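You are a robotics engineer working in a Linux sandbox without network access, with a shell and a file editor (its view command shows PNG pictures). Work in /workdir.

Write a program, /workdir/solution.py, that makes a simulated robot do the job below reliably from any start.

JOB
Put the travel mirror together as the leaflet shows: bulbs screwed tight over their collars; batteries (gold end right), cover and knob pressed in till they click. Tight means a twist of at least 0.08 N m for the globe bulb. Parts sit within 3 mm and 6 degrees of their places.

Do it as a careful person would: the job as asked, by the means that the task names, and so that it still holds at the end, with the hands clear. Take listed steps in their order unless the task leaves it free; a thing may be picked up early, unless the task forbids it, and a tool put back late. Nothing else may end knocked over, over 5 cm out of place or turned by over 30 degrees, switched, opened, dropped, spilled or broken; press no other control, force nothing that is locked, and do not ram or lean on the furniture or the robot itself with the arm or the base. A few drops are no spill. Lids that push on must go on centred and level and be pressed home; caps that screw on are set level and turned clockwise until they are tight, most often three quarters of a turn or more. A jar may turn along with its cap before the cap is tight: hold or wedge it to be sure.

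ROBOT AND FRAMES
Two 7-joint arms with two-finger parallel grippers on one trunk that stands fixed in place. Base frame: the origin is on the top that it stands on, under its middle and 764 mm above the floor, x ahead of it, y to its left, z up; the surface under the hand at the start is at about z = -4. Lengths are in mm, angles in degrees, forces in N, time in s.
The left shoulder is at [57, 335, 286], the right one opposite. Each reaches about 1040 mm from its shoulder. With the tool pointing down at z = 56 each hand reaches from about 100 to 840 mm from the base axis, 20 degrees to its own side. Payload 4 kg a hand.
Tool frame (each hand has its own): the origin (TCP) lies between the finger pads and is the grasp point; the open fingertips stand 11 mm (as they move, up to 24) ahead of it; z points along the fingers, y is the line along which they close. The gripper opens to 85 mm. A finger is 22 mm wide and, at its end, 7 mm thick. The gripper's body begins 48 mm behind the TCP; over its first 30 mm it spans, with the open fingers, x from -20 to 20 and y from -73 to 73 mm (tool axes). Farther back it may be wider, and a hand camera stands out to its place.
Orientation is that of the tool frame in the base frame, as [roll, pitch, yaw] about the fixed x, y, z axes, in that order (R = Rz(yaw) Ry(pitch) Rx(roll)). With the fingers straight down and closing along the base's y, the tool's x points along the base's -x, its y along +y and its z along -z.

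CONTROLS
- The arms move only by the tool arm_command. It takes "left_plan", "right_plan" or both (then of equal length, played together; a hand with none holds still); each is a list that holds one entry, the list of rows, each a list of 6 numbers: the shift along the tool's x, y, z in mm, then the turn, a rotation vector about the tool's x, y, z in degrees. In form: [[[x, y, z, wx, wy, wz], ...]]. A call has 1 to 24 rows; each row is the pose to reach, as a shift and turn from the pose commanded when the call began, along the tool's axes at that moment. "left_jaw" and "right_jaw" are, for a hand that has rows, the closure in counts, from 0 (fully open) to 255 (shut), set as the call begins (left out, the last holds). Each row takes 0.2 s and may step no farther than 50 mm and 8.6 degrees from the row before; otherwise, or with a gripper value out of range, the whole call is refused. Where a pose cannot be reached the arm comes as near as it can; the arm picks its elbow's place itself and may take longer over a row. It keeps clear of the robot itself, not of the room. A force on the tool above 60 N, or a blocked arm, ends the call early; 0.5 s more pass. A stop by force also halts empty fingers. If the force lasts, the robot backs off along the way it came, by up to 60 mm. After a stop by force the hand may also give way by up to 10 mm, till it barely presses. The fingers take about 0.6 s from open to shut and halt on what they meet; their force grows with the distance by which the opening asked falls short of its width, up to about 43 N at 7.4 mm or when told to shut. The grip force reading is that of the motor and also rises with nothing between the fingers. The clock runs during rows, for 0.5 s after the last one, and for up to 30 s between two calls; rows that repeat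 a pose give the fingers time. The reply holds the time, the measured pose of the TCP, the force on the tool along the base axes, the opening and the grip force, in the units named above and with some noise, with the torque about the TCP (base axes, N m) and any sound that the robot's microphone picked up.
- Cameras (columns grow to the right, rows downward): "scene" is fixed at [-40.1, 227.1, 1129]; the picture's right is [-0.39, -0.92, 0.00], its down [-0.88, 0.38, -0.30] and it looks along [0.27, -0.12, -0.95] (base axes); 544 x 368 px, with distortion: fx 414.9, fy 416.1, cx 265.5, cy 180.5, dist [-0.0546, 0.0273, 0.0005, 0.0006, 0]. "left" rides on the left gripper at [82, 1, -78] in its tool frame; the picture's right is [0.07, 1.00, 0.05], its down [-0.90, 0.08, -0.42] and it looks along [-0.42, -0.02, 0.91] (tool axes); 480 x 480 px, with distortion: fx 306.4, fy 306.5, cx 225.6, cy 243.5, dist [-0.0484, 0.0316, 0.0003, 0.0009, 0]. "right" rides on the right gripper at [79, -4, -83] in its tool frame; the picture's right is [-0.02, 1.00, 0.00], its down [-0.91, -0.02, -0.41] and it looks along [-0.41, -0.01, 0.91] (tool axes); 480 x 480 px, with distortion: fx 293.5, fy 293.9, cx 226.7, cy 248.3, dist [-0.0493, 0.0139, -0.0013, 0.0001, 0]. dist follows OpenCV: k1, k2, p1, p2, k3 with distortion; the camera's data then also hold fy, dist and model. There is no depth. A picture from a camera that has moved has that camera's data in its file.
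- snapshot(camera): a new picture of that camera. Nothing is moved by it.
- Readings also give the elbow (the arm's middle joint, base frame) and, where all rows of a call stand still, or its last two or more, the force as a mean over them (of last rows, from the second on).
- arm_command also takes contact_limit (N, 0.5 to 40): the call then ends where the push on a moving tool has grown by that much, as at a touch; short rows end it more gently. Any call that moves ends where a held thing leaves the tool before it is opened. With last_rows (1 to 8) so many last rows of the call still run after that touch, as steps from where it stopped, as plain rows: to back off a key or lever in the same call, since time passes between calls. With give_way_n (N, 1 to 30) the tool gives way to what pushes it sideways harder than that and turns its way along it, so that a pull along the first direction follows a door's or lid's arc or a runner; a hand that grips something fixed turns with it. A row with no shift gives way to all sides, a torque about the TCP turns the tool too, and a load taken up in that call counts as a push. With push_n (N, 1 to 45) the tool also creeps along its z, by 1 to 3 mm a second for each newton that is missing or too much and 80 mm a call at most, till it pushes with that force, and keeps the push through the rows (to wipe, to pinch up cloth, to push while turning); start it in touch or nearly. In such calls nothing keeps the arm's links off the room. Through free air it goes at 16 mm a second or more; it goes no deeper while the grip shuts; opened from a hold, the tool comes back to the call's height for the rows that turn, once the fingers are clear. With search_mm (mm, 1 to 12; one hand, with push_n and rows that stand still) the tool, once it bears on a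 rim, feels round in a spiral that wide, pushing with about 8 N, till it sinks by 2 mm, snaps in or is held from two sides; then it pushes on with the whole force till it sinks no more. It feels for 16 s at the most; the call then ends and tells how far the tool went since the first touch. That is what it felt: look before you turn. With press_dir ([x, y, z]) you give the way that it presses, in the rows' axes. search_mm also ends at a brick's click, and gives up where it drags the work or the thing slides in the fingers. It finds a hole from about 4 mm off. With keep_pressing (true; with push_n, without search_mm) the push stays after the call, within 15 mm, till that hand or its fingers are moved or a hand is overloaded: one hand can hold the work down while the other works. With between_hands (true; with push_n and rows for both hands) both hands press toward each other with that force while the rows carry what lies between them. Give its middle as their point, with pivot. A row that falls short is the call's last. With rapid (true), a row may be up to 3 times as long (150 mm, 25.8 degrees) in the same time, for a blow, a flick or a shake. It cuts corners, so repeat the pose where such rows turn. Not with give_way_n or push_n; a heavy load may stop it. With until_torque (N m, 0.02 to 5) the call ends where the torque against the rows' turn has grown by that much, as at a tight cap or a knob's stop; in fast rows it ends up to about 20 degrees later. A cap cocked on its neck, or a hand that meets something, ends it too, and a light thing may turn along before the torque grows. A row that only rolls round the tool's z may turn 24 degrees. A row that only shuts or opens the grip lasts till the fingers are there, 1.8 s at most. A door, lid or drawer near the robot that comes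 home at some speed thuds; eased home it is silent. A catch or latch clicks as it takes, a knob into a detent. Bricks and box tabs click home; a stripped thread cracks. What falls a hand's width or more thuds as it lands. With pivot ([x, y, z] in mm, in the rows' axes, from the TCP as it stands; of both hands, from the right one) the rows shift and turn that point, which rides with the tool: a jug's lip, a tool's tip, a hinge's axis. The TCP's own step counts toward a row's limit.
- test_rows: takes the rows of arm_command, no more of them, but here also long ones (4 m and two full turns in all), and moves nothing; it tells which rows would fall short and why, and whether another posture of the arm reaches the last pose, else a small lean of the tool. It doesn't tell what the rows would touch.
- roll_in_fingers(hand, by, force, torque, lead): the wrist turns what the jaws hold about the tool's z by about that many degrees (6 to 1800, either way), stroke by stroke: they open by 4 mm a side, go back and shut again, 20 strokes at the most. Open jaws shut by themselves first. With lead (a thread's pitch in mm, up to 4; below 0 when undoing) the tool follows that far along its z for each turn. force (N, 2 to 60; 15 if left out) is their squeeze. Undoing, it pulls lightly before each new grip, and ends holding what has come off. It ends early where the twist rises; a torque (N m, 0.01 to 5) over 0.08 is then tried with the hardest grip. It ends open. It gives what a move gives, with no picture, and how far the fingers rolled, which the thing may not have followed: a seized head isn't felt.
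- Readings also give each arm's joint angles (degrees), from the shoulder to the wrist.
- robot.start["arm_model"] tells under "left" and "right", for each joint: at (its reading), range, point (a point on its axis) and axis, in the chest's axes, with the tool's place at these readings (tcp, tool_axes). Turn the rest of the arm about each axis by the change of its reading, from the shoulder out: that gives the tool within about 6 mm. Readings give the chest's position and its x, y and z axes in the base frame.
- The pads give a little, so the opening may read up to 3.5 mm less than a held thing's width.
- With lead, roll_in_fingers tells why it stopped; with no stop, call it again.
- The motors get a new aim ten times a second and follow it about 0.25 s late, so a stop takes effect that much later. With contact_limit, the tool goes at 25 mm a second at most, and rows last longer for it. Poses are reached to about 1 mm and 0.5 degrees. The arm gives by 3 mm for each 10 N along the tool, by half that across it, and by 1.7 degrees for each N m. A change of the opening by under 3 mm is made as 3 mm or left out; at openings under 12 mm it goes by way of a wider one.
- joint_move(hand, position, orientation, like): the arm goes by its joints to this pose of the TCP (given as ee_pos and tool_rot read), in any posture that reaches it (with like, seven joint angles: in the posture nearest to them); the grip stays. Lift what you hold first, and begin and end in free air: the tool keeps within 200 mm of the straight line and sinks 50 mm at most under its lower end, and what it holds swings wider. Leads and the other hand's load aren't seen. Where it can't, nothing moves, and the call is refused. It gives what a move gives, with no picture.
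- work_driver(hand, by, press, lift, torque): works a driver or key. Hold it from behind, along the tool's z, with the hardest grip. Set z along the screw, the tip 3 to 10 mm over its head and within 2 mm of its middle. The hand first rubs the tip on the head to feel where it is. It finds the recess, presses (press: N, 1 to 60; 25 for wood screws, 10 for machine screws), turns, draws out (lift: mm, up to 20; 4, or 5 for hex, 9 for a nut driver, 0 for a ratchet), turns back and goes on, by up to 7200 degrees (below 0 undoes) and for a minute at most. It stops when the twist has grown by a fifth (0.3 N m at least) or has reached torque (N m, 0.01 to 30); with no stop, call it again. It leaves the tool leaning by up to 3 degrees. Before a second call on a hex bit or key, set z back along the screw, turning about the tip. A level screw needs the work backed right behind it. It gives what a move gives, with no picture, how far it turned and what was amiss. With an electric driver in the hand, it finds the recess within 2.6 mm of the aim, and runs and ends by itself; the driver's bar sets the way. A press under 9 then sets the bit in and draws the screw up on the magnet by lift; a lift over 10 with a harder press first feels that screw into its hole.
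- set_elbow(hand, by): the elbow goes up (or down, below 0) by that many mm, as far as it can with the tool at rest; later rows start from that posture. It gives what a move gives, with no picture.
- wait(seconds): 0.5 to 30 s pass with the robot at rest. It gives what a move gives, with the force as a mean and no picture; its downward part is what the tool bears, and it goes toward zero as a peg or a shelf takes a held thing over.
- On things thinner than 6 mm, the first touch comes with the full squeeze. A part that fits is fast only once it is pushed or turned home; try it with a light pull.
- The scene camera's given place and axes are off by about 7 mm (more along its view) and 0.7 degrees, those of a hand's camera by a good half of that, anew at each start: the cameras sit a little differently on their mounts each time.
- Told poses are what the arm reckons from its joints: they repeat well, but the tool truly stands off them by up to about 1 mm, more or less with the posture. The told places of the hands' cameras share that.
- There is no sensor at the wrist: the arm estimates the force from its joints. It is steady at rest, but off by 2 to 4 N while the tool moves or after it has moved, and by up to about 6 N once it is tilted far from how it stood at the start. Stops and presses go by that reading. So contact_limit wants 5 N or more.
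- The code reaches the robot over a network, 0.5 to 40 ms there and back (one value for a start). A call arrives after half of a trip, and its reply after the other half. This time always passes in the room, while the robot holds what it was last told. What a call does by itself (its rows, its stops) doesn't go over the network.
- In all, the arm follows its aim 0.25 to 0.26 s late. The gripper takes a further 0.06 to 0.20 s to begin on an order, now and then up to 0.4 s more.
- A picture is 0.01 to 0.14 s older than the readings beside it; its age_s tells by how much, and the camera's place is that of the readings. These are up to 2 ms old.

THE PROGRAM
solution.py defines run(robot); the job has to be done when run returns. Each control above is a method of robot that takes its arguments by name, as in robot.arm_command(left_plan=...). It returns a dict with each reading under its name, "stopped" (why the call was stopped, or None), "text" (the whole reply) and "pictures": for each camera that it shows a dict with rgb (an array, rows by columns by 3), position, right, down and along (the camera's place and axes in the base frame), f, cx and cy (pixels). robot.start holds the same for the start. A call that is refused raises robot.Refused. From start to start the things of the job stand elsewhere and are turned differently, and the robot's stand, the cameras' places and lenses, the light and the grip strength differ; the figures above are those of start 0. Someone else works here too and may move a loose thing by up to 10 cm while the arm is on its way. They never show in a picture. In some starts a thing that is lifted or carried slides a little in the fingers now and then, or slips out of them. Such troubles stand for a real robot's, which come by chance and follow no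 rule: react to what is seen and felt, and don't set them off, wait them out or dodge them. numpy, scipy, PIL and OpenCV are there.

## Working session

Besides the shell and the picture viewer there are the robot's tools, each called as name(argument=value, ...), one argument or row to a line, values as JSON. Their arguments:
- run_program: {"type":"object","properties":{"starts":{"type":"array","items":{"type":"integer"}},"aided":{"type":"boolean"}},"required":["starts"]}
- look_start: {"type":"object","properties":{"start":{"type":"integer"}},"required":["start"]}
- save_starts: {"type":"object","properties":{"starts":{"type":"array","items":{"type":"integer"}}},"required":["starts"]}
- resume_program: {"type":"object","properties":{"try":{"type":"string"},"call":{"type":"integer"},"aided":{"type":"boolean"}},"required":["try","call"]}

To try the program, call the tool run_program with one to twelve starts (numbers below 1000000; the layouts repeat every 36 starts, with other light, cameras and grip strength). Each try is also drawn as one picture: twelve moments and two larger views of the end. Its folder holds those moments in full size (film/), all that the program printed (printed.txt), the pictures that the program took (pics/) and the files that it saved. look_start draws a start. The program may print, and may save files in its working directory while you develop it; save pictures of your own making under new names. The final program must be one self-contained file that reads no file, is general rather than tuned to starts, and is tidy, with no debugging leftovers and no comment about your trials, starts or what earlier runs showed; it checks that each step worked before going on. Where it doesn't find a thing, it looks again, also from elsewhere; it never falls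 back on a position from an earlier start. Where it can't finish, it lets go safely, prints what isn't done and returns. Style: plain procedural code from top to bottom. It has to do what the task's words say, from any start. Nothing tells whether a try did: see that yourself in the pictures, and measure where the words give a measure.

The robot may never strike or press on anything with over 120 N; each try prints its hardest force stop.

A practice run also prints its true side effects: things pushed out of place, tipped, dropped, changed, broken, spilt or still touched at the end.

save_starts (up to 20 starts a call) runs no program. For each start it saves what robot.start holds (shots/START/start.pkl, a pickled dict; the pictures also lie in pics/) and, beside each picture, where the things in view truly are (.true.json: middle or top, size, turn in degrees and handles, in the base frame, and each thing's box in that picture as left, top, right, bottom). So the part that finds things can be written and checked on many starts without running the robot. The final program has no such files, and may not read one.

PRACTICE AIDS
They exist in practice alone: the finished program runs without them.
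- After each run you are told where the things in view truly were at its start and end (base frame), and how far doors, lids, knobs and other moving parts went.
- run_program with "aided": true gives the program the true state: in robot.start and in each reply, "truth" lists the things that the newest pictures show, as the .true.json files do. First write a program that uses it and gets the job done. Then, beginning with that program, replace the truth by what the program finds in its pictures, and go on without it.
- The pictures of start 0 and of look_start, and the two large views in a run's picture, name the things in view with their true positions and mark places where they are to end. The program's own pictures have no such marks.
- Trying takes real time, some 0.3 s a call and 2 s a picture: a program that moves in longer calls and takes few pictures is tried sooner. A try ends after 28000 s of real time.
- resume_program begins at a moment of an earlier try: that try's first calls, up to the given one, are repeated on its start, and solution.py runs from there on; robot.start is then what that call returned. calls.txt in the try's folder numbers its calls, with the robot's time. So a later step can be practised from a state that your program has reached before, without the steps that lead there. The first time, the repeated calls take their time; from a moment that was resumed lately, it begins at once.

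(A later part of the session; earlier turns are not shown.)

```bash
cd /workdir; cat dev/src/70_plan.py dev/src/90_job.py
```

```text
# ---------------------------------------------------------------- choosing grips

def holds(part):
    """Ways to hold the part: (frames with y across the grip, width, depth past the middle, pitches, cost).

    From a cost of LOOSE_HOLD on, they only serve to move it to a better spot.
    """
    kind, centre, axis = part.kind, shift(spot(part.pose)), part.pose[:3, 2]
    width, depth = S.scale * KINDS[kind].width, S.scale * KINDS[kind].seats[0][2] - 2.7
    heading = centre @ turn(Z, atan2(axis[1], axis[0]))
    slight, steep = [0, 6, 12, 20, 30, 40], [0, 15, 30, 42, 52, 60]
    aside = shift(np.outer([0, -5, 5], X))
    if kind == "battery":
        by_ends = combined(part.pose, turn(Z, [90, 270]), aside)
        return [(part.pose @ turn(Z, [0, 180]), width, depth, slight, 0), (by_ends, 49.5 * S.scale, depth, [0, 12], LOOSE_HOLD)]
    if kind == "cover":  # off its middle, so that the camera sees one end
        return [(part.pose @ turn(Z, [0, 180]) @ shift(X * offset), width, depth, slight, cost)
                for offset, cost in ((35, 0), (70, 2), (0, 3), (-35, 4), (-70, 6))]
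    if kind != "bulb" and abs(axis[2]) > 0.7:
        frames = centre @ swing(Z, axis * np.sign(axis[2])) @ turn(Z, np.arange(0, 360, 15))
        return [(frames, width, depth, slight, 0), (frames, width, -2.5, [0], 6)]
    if kind != "bulb":
        return [(heading @ turn(Z, [0, 180]), width, width / 2 - 3, steep, 0),
                (heading @ turn(Z, [90, 270]), 16.3 * S.scale, 0, [0, 12], LOOSE_HOLD)]
    skews = np.arange(0, 360, 18)
    frames = heading @ turn(Z, skews)
    to_base = -frames[:, :3, 1] @ axis
    by_globe = abs(to_base) < 0.35
    found = [(frames[by_globe], width, width / 2 - 3, slight if axis[2] > 0.9 else steep, 0),
             (frames[by_globe], width, 3, [0, 12], 4)]
    for frame, share in zip(frames[~by_globe], to_base[~by_globe]):  # one pad on the neck's rim
        more = S.scale * max(22 * abs(share) + 12.5 * np.sqrt(1 - min(share ** 2, 1)) - 20, 0)
        found.append(((frame @ shift(Y * np.sign(share) * more / 2))[None], width + more, 3, [0], LOOSE_HOLD))
    if abs(axis[2]) < 0.5:
        tip = -35.5 * S.scale * axis
        depth = min(5, width / 2 - 2.5 + tip[2])
        found.append((shift(tip) @ frames[skews % 180 == 0], 11.6 * S.scale, depth, [0, 12], LOOSE_HOLD + 4))
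        for frame, share in zip(frames, to_base):
            if abs(share) > 0.85:  # from end to end
                middle = (tip - np.sign(share) * width / 2 * frame[:3, 1]) * [0.5, 0.5, tip[2] < 0]
                found.append((shift(middle) @ frame @ aside, width / 2 + abs(share) * norm(tip), depth, [0], LOOSE_HOLD + 2))
    return found


def grips(part, firm):
    """For each hand and way to hold the part: (hand, tool poses, width, their costs)."""
    found = []
    for frames, width, depth, pitches, cost in holds(part):
        for pitch in sorted({*pitches, *-np.array(pitches)}) if cost < LOOSE_HOLD or not firm else ():
            past_middle = min(10, (depth - 11 * abs(np.sin(np.radians(pitch)))) / np.cos(np.radians(pitch)))
            tools = frames @ turn(Y, pitch) @ DOWN @ shift(Z * (past_middle - fingertip(width)))
            costs = cost + 3 * np.maximum(-tools[:, 2, 0], 0)
            for failed in part.grips:
                costs = costs + 5 * (abs(tools[:, :3, 1] @ failed[:3, 1]) > 0.93) + 5 * (pose_gap(tools, failed) < 25)
            if part.kind == "bulb":
                fingers = apply(tools, np.r_[finger_points(width + 10, -1), finger_points(width + 10, 1)])
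                costs[distance(fingers, part_obstacles(part)).min(1) < 1] = np.inf
            for hand in HANDS:
                effort = costs + pose_cost(hand, tools, width + 10, part) + abs(posture(hand, tools).joints[:, 6]) / 200
                usable = np.isfinite(effort)
                if usable.any():
                    cramped = np.isinf(pose_cost(hand, raised(tools[usable], 70), width + 22, part))
                    found.append((hand, tools[usable], width, effort[usable] + 8 * cramped + 4 * (hand != S.working)))
    return sorted(found, key=lambda grip: grip[3].min())


def plan(part, choices, places, most_lean, liking=None):
    """The best of these grips for setting the part at one of these poses, or None."""
    best = None
    for hand, tools, width, costs in choices:
        ends = places[None] @ (inv(part.pose) @ tools)[:, None]
        leans = acos(-ends[..., 2, 2])
        costs = np.where(leans.min(1) > most_lean, np.inf, costs)
        for i in np.argsort(costs)[:5]:
            if costs[i] >= (best.cost if best else np.inf):
                break
            usable = leans[i] <= most_lean
            totals = costs[i] + pose_cost(hand, ends[i, usable], width + 8, part) + 5 * leans[i, usable] / most_lean
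            totals += abs(posture(hand, ends[i, usable]).joints[:, 6] - posture(hand, tools[i]).joints[6]) / 200
            totals += liking(hand, ends[i, usable]) if liking else 0
            if totals.min() < (best.cost if best else np.inf):
                best = SimpleNamespace(cost=totals.min(), hand=hand, tool=tools[i], width=width,
                                       place=places[usable][totals.argmin()], seat=None, in_hole=False)
    return best


def plan_to_seat(part, choices, seats):
    spins = {"battery": [0], "cover": [0, 180]}.get(part.kind, np.arange(0, 360, 15))

    def liking(hand, tools):
        if part.kind == "bulb":  # leave the wrist room to screw
            return OUTWARD[hand] * posture(hand, tools).joints[:, 6] / 80 + 2
        return norm(spot(tools @ S.mount[hand] - S.mirror)[:, :2], axis=1) / 100

    for seat in seats:
        way = plan(part, choices, on_mirror(*seat) @ turn(Z, spins), 13 if part.kind in ("battery", "bulb") else 21, liking)
        if way:
            way.seat = seat
            return way
    return None


def hole_places(part):
    """The poses of a bulb in those holes of the tray that are free and can be reached from above."""
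    others = [thing for other in loose() if other is not part for thing in part_obstacles(other)]
    holes = tray_holes()
    spare = np.max([posture(hand, raised(holes, 12) @ DOWN).spare for hand in HANDS], axis=0)
    free = (distance(spot(holes), others) > 26) & (norm(spot(holes - part.pose), axis=1) > 5)
    return combined(holes[free & (spare > 15)], turn(Z, np.arange(0, 360, 20)))


def direct_plan(part, seats):
    """A way to set the part in a seat, or to stand a bulb in the tray, where it can be taken from above."""
    choices = grips(part, True)
    way = plan_to_seat(part, choices, seats) if part.kind != "bulb" or part.pose[2, 2] > 0.9 else None
    if way is None and part.kind == "bulb" and len(hole_places(part)):
        way = plan(part, choices, hole_places(part), 66)
        if way:
            way.in_hole = True
    return way


def open_spots(part):
    """For a few spots on the ground with room for the part, the best first, the frames that it fits in."""
    spots = apply(scaled(S.kit), np.array([(x, y, 0) for x in range(-480, 481, 30) for y in range(-300, 181, 30)]))
    spots[:, 2] = ground_level(spots)
    things = obstacles(part)
    room = np.min([distance(spots + 8 * Z, things), S.unknown(spots + 20 * Z), S.unknown(spots + 150 * Z) - 30], 0).clip(0, 80)
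    reach = [posture(hand, shift(spots + 20 * Z) @ DOWN).spare for hand in HANDS]
    on_mat, away = inside(MAT, S.kit, spots), norm(spots - spot(part.pose), axis=1)
    cost = -room - np.minimum(reach, 110).sum(0) / 4 + away / 20 - 20 * (on_mat > 0)
    usable = (room > 40) & (abs(on_mat) > 30) & (np.max(reach, 0) > 15)
    chosen = []
    for point in spots[usable][np.argsort(cost[usable])]:
        if len(chosen) < 10 and all(norm(point - spot(other[0])) > 80 for other in chosen):
            frames = shift(point) @ turn(Z, atan2(S.kit[1, 0], S.kit[0, 0]) + np.arange(0, 360, 30))
            body = apply(scaled(set_on(frames, part.kind)), np.array(KINDS[part.kind].balls, float)[:, :3])
            frames = frames[(distance(body, things).min(1) > 25) & (np.ptp(ground_level(body), axis=1) < 1)]
            chosen += [frames] if len(frames) else []
    return chosen


def set_on(frames, kind, tilt=None):
    """The poses of a part that rests on the ground at these frames; without a tilt, as it lies best."""
    attitude = turn(Y, 67 * (kind == "bulb") if tilt is None else tilt)
    return frames @ raised(attitude, -surface(kind, attitude)[:, 2].min())


def plan_to_open_spot(part, seats):
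    """A way to move an awkwardly placed part to an open spot, from which it can go on."""
    choices, pose = grips(part, False), part.pose
    rolls = turn(Z, 0 if part.kind in LONG else np.arange(0, 360, 30))

    def onward_cost(frame):
        part.pose = set_on(frame, part.kind)
        way, part.pose = direct_plan(part, seats), pose
        return way.cost if way else np.inf

    for tilt in {"bulb": (67, 90, 115, 140), "collar": (0, 90), "knob": (0, 90)}.get(part.kind, (0,)):
        for frames in open_spots(part):
            if plan(part, choices, combined(set_on(frames, part.kind, tilt), rolls), 62):
                costs = np.array([onward_cost(frame) for frame in (frames if part.kind in (*LONG, "bulb") else frames[:1])])
                frames = frames[np.resize(costs, len(frames)) < costs.min() + 8]
                way = len(frames) and plan(part, choices, combined(set_on(frames, part.kind, tilt), rolls), 62)
                if way:
                    way.cost += costs.min() + 4
                    return way
    return None


def best_plan(part, seats):
    way = direct_plan(part, seats)
    ways = [way] if way and way.cost < 22 else list(filter(None, [way, plan_to_open_spot(part, seats)]))
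    if not ways:
        raise RuntimeError(f"no way was found to take the {part.kind}")
    return min(ways, key=lambda way: way.cost)


def best_tool(tools, opening, skip, liking, hands=HANDS):
    """The hand and the one of these tool poses that suit best."""
    costs = {hand: pose_cost(hand, tools, opening, skip) + liking(hand, tools) + 5 * (hand != S.working) for hand in hands}
    hand = min(hands, key=lambda hand: costs[hand].min(initial=np.inf))
    if not np.isfinite(costs[hand]).any():
        raise RuntimeError("no hand can get there")
    return hand, tools[costs[hand].argmin()]


# ---------------------------------------------------------------- the job

def begin(robot):
    vars(S).update(
        robot=robot, reply=robot.start, sounds="", working=None, held=None, in_hand=None, parts=[],
        kit=None, tray=None, mirror=None, scale=0.96, unknown=None, chance=np.random.default_rng(0),
        eye={camera: np.eye(4) for camera in (*HANDS, "scene")}, aim={}, mount={}, shoulder={},
        overview=None, poor_views=[], refused={hand: [] for hand in HANDS})
    for hand in HANDS:
        axis = robot.start["arm_model"][hand]["point"][0]
        S.shoulder[hand] = np.array([axis[0], axis[1], 0]) + robot.start["chest position"]
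        S.aim[hand] = measured(hand)
        S.mount[hand] = inv(S.aim[hand]) @ camera_pose(robot.start["pictures"][hand])


def advance(part, seats):
    """Takes a loose part and fits it in one of the seats, or sets it down where it can be taken better."""
    pictures = inspect(part, seats)
    way = best_plan(part, seats)
    log("plan", part.kind, "seat" if way.seat else "tray" if way.in_hole else "spot", way.hand, "cost", float(way.cost), "lean", float(acos(-way.tool[2, 2])), "w", float(way.width), spot(way.place))  #dev
    hand, local = way.hand, inv(S.mirror) @ way.place
    take(part, way, pictures)
    if way.seat is None:
        set_down(hand, way.place, way.in_hole)
        return
    tool = way.place @ inv(S.in_hand)
    travel(hand, raised(tool, 55), then=tool)
    picture = photograph(hand)
    check_grip(picture)
    if not follow_mirror(picture, way.seat):
        find_mirror_again()
        travel(hand, raised(S.mirror @ local @ inv(S.in_hand), 55))
    place, S.sounds = S.mirror @ local, ""
    if part.kind == "bulb":
        start_thread(hand, place)
    elif part.kind != "collar":
        push_in(hand, place)
    elif lower(hand, place) > 4 and feel_in(hand, place) > 10:
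        raise RuntimeError("the collar does not go over its socket")
    part.seat, part.proud = way.seat, height_over(hand, place) if part.kind == "bulb" else 0
    let_go(hand)
    finish(part)


def finish(part):
    """Presses or screws home a part that is in its seat, and checks that it sits right."""
    set_mirror(S.mirror)
    if part.kind == "bulb":
        tighten(part)
    elif part.kind != "collar" and "snap" not in S.sounds:
        press_home(part)
        if "snap" not in S.sounds:
            part.seat = None
            raise RuntimeError(f"the {part.kind} did not click")
    if check_seat(part) > 2.2 and part.kind == "bulb":
        tighten(part)
    part.done = True


def recover(use_tray):
    """After a failed step: lifts the hand clear and sets down what it still holds."""
    hand, part = S.working, S.held
    if hand is None or part is None and reading(hand, "opening") > FULL_OPENING - 3:
        return
    if part is None or move(hand, raised(S.aim[hand], 25), contact_limit=8):
        let_go(hand)
        return
    part.pose = measured(hand) @ S.in_hand
    in_hole = use_tray and part.kind == "bulb" and part.pose[2, 2] > 0.95
    attitude = shift(-spot(part.pose)) @ part.pose
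    places = hole_places(part) if in_hole else combined(
        np.concatenate(open_spots(part)), raised(attitude, -surface(part.kind, attitude)[:, 2].min()))
    _, above = best_tool(raised(places @ inv(S.in_hand), 6), reading(hand, "opening") + 9, part,
                         lambda hand, tools: pose_gap(tools, S.aim[hand]) / 150, [hand])
    set_down(hand, raised(above @ S.in_hand, -6), in_hole)


def put_down_here():
    """Lowers the held part until it bears and lets go."""
    move(S.working, raised(S.aim[S.working], -S.aim[S.working][2, 3]), contact_limit=7)
    let_go(S.working)


def examine(point, kind):
    """Looks closely at a spot where something new lies; a collar or knob may be on its side there."""
    pictures = [look_at(point, 220)]
    scan(pictures[0])
    known = distance(point, [thing for part in S.parts for thing in part_obstacles(part)]) < 12
    if kind in ("collar", "knob") and not loose(kind) and not known:
        for _ in range(2):
            pictures.append(look_at(point, 220, S.working, not_from=[picture.told for picture in pictures]))
            scan(pictures[-1])
        pose, share = side_pose(kind, point, pictures)
        if share > 0.54 and not loose(kind):
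            S.parts.append(new_part(kind, pose, share, pictures[0]))


def search(kind):
    """Looks where the table has changed, then all over it, until it finds a loose part of that kind."""
    if S.working:
        attempt(park, S.working)
    for point in changed_spots():
        attempt(examine, point, kind)
        if loose(kind):
            return
    inner = [(x, y) for x in (-390, -130, 130, 390) for y in (-200, -20, 150)]
    outer = [(-380, 380), (-590, 250), (-590, 0), (-590, -250), (-380, -380), (-130, -380)]
    for x, y in inner[::1 if kind in ("cover", "bulb") else -1] + outer + [(-x, y) for x, y in outer[::-1]]:
        place = spot(on_kit(x, y, MAT_LEVEL))
        attempt(lambda: scan(look_at(place, S.chance.uniform(270, 340), roll=S.chance.uniform(-90, 90))))
        if loose(kind):
            return


def attempt(step, *arguments):
    """Runs one step. Returns whether it worked."""
    try:
        step(*arguments)
    except Exception as trouble:
        print("Trouble:", trouble)
        crashed(trouble)  #dev
        return False
    return True


def next_part(kind, seats):
    """The loose part to take next, and the free seats in the order in which to try them."""
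    def gap(part, seat):
        return norm(spot(part.pose - on_mirror(*seat))[:2])

    def urgency(part):
        hemmed_in = kind == "bulb" and min(gap(part, seat) for seat in seats) < 90  # once its neighbours stand
        return part.share + 0.9 * (part.pose[2, 2] > 0.9) + 1.8 * hemmed_in - part.failures

    parts = sorted(loose(kind), key=urgency, reverse=True)
    chosen = next((part for part in parts if part.failures < 3 and grips(part, False)), parts[0])
    others = [part for part in loose() if part is not chosen]
    seats = sorted(seats, key=lambda seat: -min([120] + [gap(part, seat) for part in others]))
    first = max(chosen.failures - 1, 0) % len(seats)
    return chosen, seats[first:] + seats[:first]


def fill(kind, seats):
    """Fits parts of one kind until these seats are taken."""
    searches = 0
    for _ in range(5 * len(seats) + 8):
        unfinished = [part for part in S.parts if part.kind == kind and part.seat and not part.done and part.failures < 8]
        free = [seat for seat in free_seats(kind) if seat in seats]
        dump(DEV.calls)  #dev
        if unfinished:
            part = unfinished[0]
            worked = attempt(finish, part)
        elif free and loose(kind):
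            part, free = next_part(kind, free)
            log("=====", kind, spot(part.pose), "->", np.array(free[0]))  #dev
            worked = attempt(advance, part, free)
        elif free and searches < 2:
            log("===== search", kind)  #dev
            search(kind)
            searches += not loose(kind)
            continue
        else:
            return
        if not worked:
            part.failures += 1
            if not any(attempt(recover, use_tray) for use_tray in (True, False, False, False)):
                put_down_here()
            if part.failures > 5 and part.seat is None:
                forget(part)


def assemble():
    map_space([])
    for hand in sorted(HANDS, key=lambda hand: -OUTWARD[hand] * S.aim[hand][1, 3]):
        park(hand)
    S.overview = photograph("scene")
    if not any(attempt(find_mirror, x, y) for x in (380, 600) for y in (-40, 280, -350)):
        raise RuntimeError("the mirror was not found")
    map_space([])
    measure_mirror()
    survey()
    fill("battery", KINDS["battery"].seats)
    if not free_seats("battery"):
        fill("cover", KINDS["cover"].seats)
    fill("knob", KINDS["knob"].seats)
    fill("collar", KINDS["collar"].seats)
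    fill("bulb", [seat for seat, under in zip(KINDS["bulb"].seats, KINDS["collar"].seats)
                  if under not in free_seats("collar")])


def withdraw():
    if S.held:
        put_down_here()
    if S.working:
        park(S.working)


def run(robot):
    robot = recorder(robot)  #dev
    begin(robot)
    attempt(assemble)
    attempt(withdraw)
    for kind in KINDS:
        missing = len(KINDS[kind].seats) - sum(part.kind == kind and part.done for part in S.parts)
        if missing:
            print(f"Not done: {missing} x {kind}.")
```

```bash
cd /workdir; cat dev/src/80_handle.py; cat dev/t62.py dev/t65.py dev/off.py
```

```text
# ---------------------------------------------------------------- taking and setting down

def inspect(part, seats):
    """Looks closely at a loose part and measures it, in doubt from more sides. Returns the pictures."""
    way = direct_plan(part, seats)
    hand, roll = (way.hand, posture(way.hand, way.tool).joints[6]) if way else (None, None)
    pictures = [look_at(spot(part.pose), 260 if part.kind == "cover" else 220, hand, roll, S.poor_views[-2:])]
    scan(pictures[0])
    if any(other is part for other in S.parts):
        if part.kind == "bulb":
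            follow_tray(pictures[0])
            plain = norm(spot(tray_holes() - part.pose), axis=1).min() < 7
        else:
            plain = not on_an_edge(part) and inside(FRAME, S.mirror, spot(part.pose)[None]) < 0
        if plain and part.pose[2, 2] > 0.95 and not part.failures and measure(part, pictures) > 0.8:
            return pictures
        for _ in range(1 + on_its_side(part)):
            pictures.append(look_at(spot(part.pose), 220, S.working, roll, [picture.told for picture in pictures]))
        if measure(part, pictures) > 0.4:
            return pictures
    S.poor_views.append(pictures[0].told)
    scan(look_at(spot(part.pose), 330, not_from=S.poor_views[-1:]))
    raise RuntimeError(f"the {part.kind} is not where it was seen")


def take(part, way, pictures):
    """Grips the part as planned, after a last look from just above it, and lifts it."""
    hand, before = way.hand, part.pose
    travel(hand, raised(way.tool, 45), way.width + 22, then=way.tool)
    pictures = [other for other in pictures if other.camera == hand or len(pictures) > 1] + [photograph(hand)]
    spreads = [2, 2, 1 if part.kind == "bulb" else 0.02, 0.01, 0.01, 3 * (part.kind in LONG) + 0.01]
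    pose, shares = adjust(part.kind, before, pictures, spreads, (7, 5, 3, 2), BALL if part.kind == "bulb" else None)
    log("  last look", spot(pose - before), turn_vector(pose @ inv(before))[2], shares, off_truth(part.kind, pose))  #dev
    if shares[-1] < (0.3 if part.failures else 0.45):
        scan(look_at(spot(before), 280))
        part.grips.append(way.tool)
        raise RuntimeError(f"the {part.kind} is no longer where it was")
    part.pose, tool = pose, pose @ inv(before) @ way.tool
    part.grips.append(tool)
    if move(hand, raised(tool, 32), tool, opening=way.width + 10, contact_limit=9):
        raise RuntimeError(f"the fingers met something on their way to the {part.kind}")
    move(hand, opening=0, rest=1)
    if not -4 < reading(hand, "opening") - way.width < 2.5:
        raise RuntimeError(f"the fingers did not close on the {part.kind}'s sides")
    S.held, S.in_hand = part, shift(spot(inv(measured(hand)) @ tool) * (X + Z)) @ inv(tool) @ pose
    if move(hand, raised(tool, 20), contact_limit=12):
        raise RuntimeError(f"the {part.kind} is held fast")
    part.grips = []


def check_grip(picture):
    """Measures how the held part sits in the fingers, as it may have slid."""
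    part, believed = S.held, S.in_hand
    to_camera = inv(S.mount[picture.camera] @ S.eye[picture.camera])
    shape, pitches = (BALL, [0]) if part.kind == "bulb" else (KINDS[part.kind].shape, [0, -10, 10])
    spreads = [1.5, 0.3, 0.6, 0.01, 0.01 if part.kind == "bulb" else 1.5, 0.01]
    fits = []
    for x, z, pitch in [(x, z, pitch) for x in (0, -4, 4) for z in (0, -3, 3) for pitch in pitches]:
        start = shift([x, 0, z]) @ turned(believed, turn(Y, pitch))

        def in_hand(values):
            return shift(values[:3]) @ turned(start, turn(values[3:6]))

        values, shares = fit([(picture, shape, lambda values: to_camera @ scaled(in_hand(values)))], spreads, (6, 4, 3, 2))
        nearer = abs(norm(spot(to_camera @ in_hand(values))) - norm(spot(to_camera @ believed)))  # hardly seen
        fits.append((shares[0] + 0.05 * (not fits) + 0.05 * (not pitch) - 0.025 * nearer, in_hand(values)))
        if fits[0][0] > 0.9:
            break
    share, found = max(fits, key=lambda result: result[0])
    log("  in hand", spot(believed), "moved", spot(found - believed), turn_vector(found @ inv(believed)), float(share), len(fits))  #dev
    if share > 0.6:
        S.in_hand = found if norm(turn_vector(found @ inv(believed))) > 3 else shift(spot(found - believed)) @ believed
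    part.pose = picture.tool @ S.in_hand


def lower(hand, place, limit=9):
    """Lowers the held part into a place until it bears. Returns how high above it that was."""
    tool = place @ inv(S.in_hand)
    if posture(hand, tool).spare < -10:
        raise RuntimeError(f"the {S.held.kind} sits askew in the fingers")
    free_move(hand, raised(tool, 26), step=25, rest=1)
    move(hand, raised(tool, -1.5), contact_limit=limit)
    return height_over(hand, place)


def height_over(hand, place):
    log("  over place", spot(measured(hand) @ S.in_hand - place))  #dev
    return (measured(hand) @ S.in_hand - place)[2, 3]


def feel_in(hand, place):
    """Feels round for the opening with the held part. Returns how high above its place it then is."""
    move(hand, rest=1, push_n=9, search_mm=4, press_dir=(-S.aim[hand][2, :3]).tolist())
    ease(hand)
    return height_over(hand, place)


def ease(hand):
    """Takes the push off what the hand bears on."""
    move(hand, raised(S.aim[hand], measured(hand)[2, 3] - S.aim[hand][2, 3]), step=8)


def let_go(hand):
    if S.held:
        S.held.pose, S.held = measured(hand) @ S.in_hand, None
    move(hand, opening=reading(hand, "opening") + 9, rest=1)
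    S.aim[hand] = measured(hand)
    move(hand, raised(S.aim[hand], 50), step=17)


def set_down(hand, place, in_hole):
    """Carries the held part to a place on the ground or in the tray, and leaves it there."""
    tool = place @ inv(S.in_hand)
    travel(hand, raised(tool, 55), then=tool)
    picture, local = photograph(hand), inv(S.tray) @ place
    check_grip(picture)
    if in_hole:
        follow_tray(picture)
        place = S.tray @ local
    if lower(hand, place, 7) > 5 and in_hole and feel_in(hand, place) > 5:
        raise RuntimeError("the bulb does not go into the tray's hole")
    let_go(hand)


# ---------------------------------------------------------------- fitting the parts

def push_in(hand, place):
    """Pushes a held battery, cover or knob into its seat, as hard as the grip allows."""
    kind, height = S.held.kind, lower(hand, place)
    if height > {"battery": 8, "knob": 5, "cover": 2.8}[kind] and "snap" not in S.sounds:
        height = feel_in(hand, place)
    if "snap" not in S.sounds:
        if height > 8:
            raise RuntimeError(f"the {kind} does not go into its seat")
        move(hand, raised(S.aim[hand], -height - 8), step=2.5, contact_limit=18)
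        height_over(hand, place)  #dev
    ease(hand)


def press_home(part):
    """Presses on a part with the shut fingertips, harder and harder, until it clicks."""
    top = spot(raised(part.pose, S.scale * part.seat[2]))
    tools = combined(shift(top), turn(Z, np.arange(0, 360, 15)), turn(Y, [0, 8, 16]), DOWN @ shift(-Z * fingertip(0)))
    hand, above = best_tool(raised(tools, 18), 0, None, lambda hand, tools: (
        acos(-tools[:, 2, 2]) / 2 + norm(turn_vector(inv(S.aim[hand]) @ tools), axis=1) / 30))
    travel(hand, above, 0)
    move(hand, raised(above, -24), contact_limit=8)
    touch = measured(hand)  #dev
    for force in (22, 34, 44, 52):
        if "snap" not in S.sounds:
            deeper = (force - max(reading(hand, "force")[2], 0)) / 3.3
            move(hand, raised(S.aim[hand], -deeper), step=3, rest=1)
    log("  pressed", float(touch[2, 3] - above[2, 3] + 18), float(measured(hand)[2, 3] - above[2, 3] + 18), S.sounds)  #dev
    move(hand, raised(above, 25), step=15)


def start_thread(hand, place):
    """Sets the held bulb in its socket and gives it a first half turn, so that the thread takes."""
    if lower(hand, place, 7) > 12.5 * S.scale and feel_in(hand, place) > 12.5 * S.scale:
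        raise RuntimeError("the bulb does not go into its socket")
    tool = S.aim[hand]
    axis = shift(spot(tool @ S.in_hand))
    tools = axis @ turn(Z, -np.arange(8, 190, 8)) @ inv(axis) @ tool
    reachable = posture(hand, tools).spare > min(0, posture(hand, tool).spare)
    move(hand, *tools[:max(np.argmin(np.r_[reachable, False]), 1)], push_n=5, until_torque=0.3)
    height_over(hand, place)  #dev
    ease(hand)


def tighten(part):
    """Screws a started bulb in from above, stroke by stroke, until it withstands the twist four times."""
    width, lead = S.scale * KINDS["bulb"].width, S.scale * THREAD_LEAD
    from_above = turn(Z, np.arange(0, 360, 15)) @ DOWN @ shift(Z * (10 - fingertip(width)))
    hand, tool = best_tool(part.pose @ from_above, width + 8, part, lambda hand, tools: (
        abs(OUTWARD[hand] * posture(hand, tools).joints[:, 6] + 105) / 20))
    grip = inv(part.pose) @ tool
    travel(hand, raised(tool, 48), width + 16, then=tool)
    check_seat(part)
    tool = part.pose @ grip
    if pose_gap(S.aim[hand], raised(tool, 48)) > 15:
        travel(hand, raised(tool, 48), width + 16, then=tool)
    if move(hand, raised(tool, 32), tool, opening=width + 8, contact_limit=9):
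        raise RuntimeError("the fingers met something on their way to the bulb")
    withstood = 0
    for _ in range(14):
        move(hand, opening=width - 4, rest=1)
        if reading(hand, "grip_force") < 5:
            raise RuntimeError("the fingers did not close on the bulb")
        sweep = np.clip(165 - OUTWARD[hand] * reading(hand, "joint angles")[6], 60, 280)
        angles = np.linspace(0, sweep, 13)
        stroke = raised(tool @ turn(Z, angles), -lead * angles / 360)
        stopped = move(hand, *raised(stroke[1:], -0.7), angle=23.9, until_torque=TIGHT)
        done = pose_gap(stroke, measured(hand)).argmin()
        sunk = lead * angles[done] / 360
        tool, part.proud = raised(tool, -min(sunk, part.proud + 1)), max(part.proud - sunk, -1)
        withstood *= angles[done] < 50
        while "torque" in (stopped or ""):
            withstood += 1
            if withstood == 4:
                part.proud = 0
                let_go(hand)
                return
            stopped = move(hand, S.aim[hand] @ turn(Z, 18), angle=3.1, until_torque=TIGHT)
        move(hand, stroke[done], opening=width + 7)
        move(hand, *tool @ turn(Z, angles[done::-1]), angle=23.9)
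    raise RuntimeError("the bulb does not get tight")


def check_seat(part):
    """Makes sure that the part is seen in its seat, if need be from elsewhere. Returns how high it stands."""
    shape, views = BALL if part.kind == "bulb" else None, []
    set_mirror(S.mirror)
    while len(views) < 4:
        picture = look_at(spot(part.pose), 220, S.working, not_from=views) if views else photograph(S.working)
        views.append(picture.told)
        if not follow_mirror(picture, part.seat) and len(views) == 2:
            find_mirror_again()
        pose, shares = adjust(part.kind, part.pose, [picture], [1] * 6, (9, 6, 3, 2), shape)
        offset = spot(inv(part.pose) @ pose)
        log("  in seat", part.kind, offset, shares, off_truth(part.kind, part.pose))  #dev
        if shares[0] > 0.5 and norm(offset[:2]) < 4:
            return offset[2]
    part.seat = None
    raise RuntimeError(f"the {part.kind} is not in its seat")


from off import *
p=at('025_start51',131)
for q in S.parts: print(q.kind,spot(q.pose).round(),(inv(S.mirror)@q.pose)[:3,3].round(),round(q.share,2),q.seat) if abs((inv(S.mirror)@q.pose)[0,3])<200 else 0
part=near('battery',394,-231)
print([(h,len(t),round(w),c.min().round(1)) for h,t,w,c in grips(part,True)][:4])
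for seat in KINDS['battery'].seats:
    g=grips(part,True)[0];tools=on_mirror(*seat)@inv(part.pose)@g[1]
    print(why(g[0],tools,g[2]+8,part))
from off import *
out=[]
for s in sorted(map(int,os.listdir('shots'))):
  for cam in ('right','left'):
    j=json.load(open(f'shots/{s}/pics/000_{cam}.true.json'));T=j if isinstance(j,list) else j.get('things',j)
    rgb=cv2.GaussianBlur(cv2.imread(f'shots/{s}/pics/000_{cam}.png')[...,::-1].astype(np.float32),(0,0),.7)
    bl=np.log((rgb[...,2]+15)/(rgb[...,0]+15));v=[]
    for t in T:
        if t['name']=='battery':
            k=[k for k in t if 'box' in k][0];l,tp,r,b=[int(x) for x in t[k]]
            a=bl[max(tp,0):b,max(l,0):r]
            if a.size>60 and np.ptp(a)>.8: v.append(np.percentile(a,88))
    if len(v)>1: out.append((round(float(np.median(v)),2),s,cam[0],round(float(np.median(bl)),2)))
print(len(out),sorted(out)[:14],np.median([o[0] for o in out]))
import sys,glob,json,os; sys.path.insert(0,'/workdir/dev')
import sol
from sol import *
from mont import mont
from builtins import print
def records(d):
    out={};f=open(f'/workdir/runs/{d}/rec.pkl','rb');files=sorted([x for x in glob.glob(f'/workdir/runs/{d}/pics/*.png') if '/000_' not in x],key=lambda x:int(os.path.basename(x).split('_')[0]))
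    while True:
        try: r=pickle.load(f)
        except Exception: return out
        if len(out)<len(files): out[r[0]]=(*r,files[len(out)][:-4])
def pic(d,rec,restore=True):
    n,cam,state,truth,b=rec
    keep=dict(vars(S))
    shot=json.load(open(b+'.json'));shot['rgb']=cv2.imread(b+'.png')[...,::-1].copy()
    vars(S).update(copy.deepcopy(state));S.robot=SimpleNamespace(snapshot=lambda camera:{'pictures':{cam:shot}})
    if not callable(getattr(S,'unknown',0)): space(d)
    if not hasattr(S,"refused"): S.refused={h:[] for h in HANDS}
    for q in S.parts: vars(q).setdefault("grips",[])
    p=photograph(cam);p.raw=shot['rgb'];p.truth=truth;p.number=n
    if not restore: vars(S).update(keep)
    return p
def draw(p,items,c=None,half=None,sc=1,mask=False):
    im=np.ascontiguousarray(p.raw[...,::-1])
    if mask: im[p.clear==0,0]=200
    if c is None: c=np.array(im.shape[1::-1])/2;half=c
    half=np.ones(2)*half
    im=cv2.warpAffine(im,np.array([[sc,0,sc*(half[0]-c[0])],[0,sc,sc*(half[1]-c[1])]],float),(int(2*half[0]*sc),int(2*half[1]*sc)),flags=cv2.INTER_CUBIC)
    for it in items:
        shape,pose=it[:2];pl=inv(viewpoint(p))@scaled(pose)
        for q in through_lens(p,apply(pl,outline(p,shape,pl)[0])):
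            u,v=np.round((q-c+half)*sc).astype(int)
            if 0<=u<im.shape[1] and 0<=v<im.shape[0]: im[v:v+1+(sc>1.5),u:u+1+(sc>1.5)]=it[2] if len(it)>2 else (0,255,0)
    return im
CAL=pickle.load(open('/workdir/dev/cal.pkl','rb'))
NAME={'battery':'battery','cover':'battery cover','knob':'dimmer knob','collar':'chrome collar','bulb':'globe bulb'}
SURVEYS=['013_start25']+[os.path.basename(d) for d in sorted(glob.glob('/workdir/runs/014*'))]
def survey_pics(d):
    R=records(d);st=pickle.load(open(f'/workdir/runs/{d}/st_survey.pkl','rb'))
    ps=[pic(d,R[n]) for _,n in st['pictures']];vars(S).update(st)
    for h in HANDS: S.eye[h],S.mirror,S.scale=CAL[d,h]
    S.kit=S.tray=S.mirror;T=[]
    for r in R.values():
        for t in r[3] or []:
            if not any(t['name']==u['name'] and norm(np.subtract(t['centre'],u['centre']))<5 for u in T): T.append(t)
    return ps,T
def centre(kind,pose): return spot(pose)-(8*S.scale*pose[:3,2] if kind=='bulb' else 0)
def nearest(T,kind,pose):
    c=[t for t in T if t['name']==NAME[kind]]
    return min(c,key=lambda t:norm(centre(kind,pose)-t['centre'])) if c else dict(centre=[9999]*3,tilt=0,yaw=0)
def crop(p,kind,pose,size=96,txt='',ol=True):
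    h=(34 if kind!='cover' else 130)*p.focal[0]/norm(spot(pose-viewpoint(p)))
    im=draw(p,[(KINDS[kind].shape,pose)] if ol else [],project(p,centre(kind,pose)[None])[0],h,size/2/h+1e-6)
    cv2.putText(im,txt,(1,9),0,.33,(0,255,255));return im
def oldpic(f,hand,op=85.3):
    r=pickle.load(open(f,'rb'));shot=list(r['pictures'].values())[0] if 'pictures' in r else r
    S.robot=SimpleNamespace(snapshot=lambda camera:{'pictures':{hand:shot}});S.reply[hand+'_opening']=op
    p=photograph(hand);p.raw=shot['rgb'];return p
def wire(p,things,im=None,col=(0,255,0)):
    im=np.ascontiguousarray(p.raw[...,::-1]) if im is None else im
    for frame,half,r in things:
        if half[0]==0 and half[1]==0:
            L=[circle(r,z,count=24) for z in np.linspace(-half[2],half[2],int(half[2]/40)+2)];L=[np.r_[l,l[:1]] for l in L]
        else:
            c=box(-half[0]-r,half[0]+r,-half[1]-r,half[1]+r,-half[2],half[2]);L=[np.linspace(c[a],c[b],12) for a in range(8) for b in range(a) if bin(a^b).count('1')==1]
        for l in L:
            q=apply(inv(viewpoint(p))@frame,l);ok=q[:,2]>np.hypot(q[:,0],q[:,1])/1.3
            if ok.sum()>1: cv2.polylines(im,[through_lens(p,q[ok]).round().astype(np.int32)],False,col,1)
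    return im
def at(d,n):
    d=d if '_' in str(d) else os.environ.get('RUN','017')+f'_start{d}'
    p=pic(d,records(d)[n]);space(d);return p
def space(d):
    f=f'/workdir/runs/{d}/st_survey.pkl'
    S.unknown=(os.path.exists(f) and pickle.load(open(f,'rb')).get('space')) or (lambda p:100+0*p[...,0])
def near(kind,x,y): return min([p for p in S.parts if p.kind==kind],key=lambda q:norm(spot(q.pose)[:2]-[x,y]))
def why(hand,tools,opening,skip):
    arm=posture(hand,tools);m,r=robot_balls(hand,tools,opening)
    out=[]
    ob=obstacles(skip)
    D=np.array([(distance(m,[o])-r).min(1) for o in ob])
    for i in range(len(tools)):
        out.append(f"sp{arm.spare[i]:.0f} j7 {arm.joints[i,6]:.0f} room {D[:,i].min():.1f}@{D[:,i].argmin()} above {(m[i,:,2]-r-ground_level(m[i])).min():.1f} doubt {(S.unknown(m[i])-r).min():.0f}")
    return out
```

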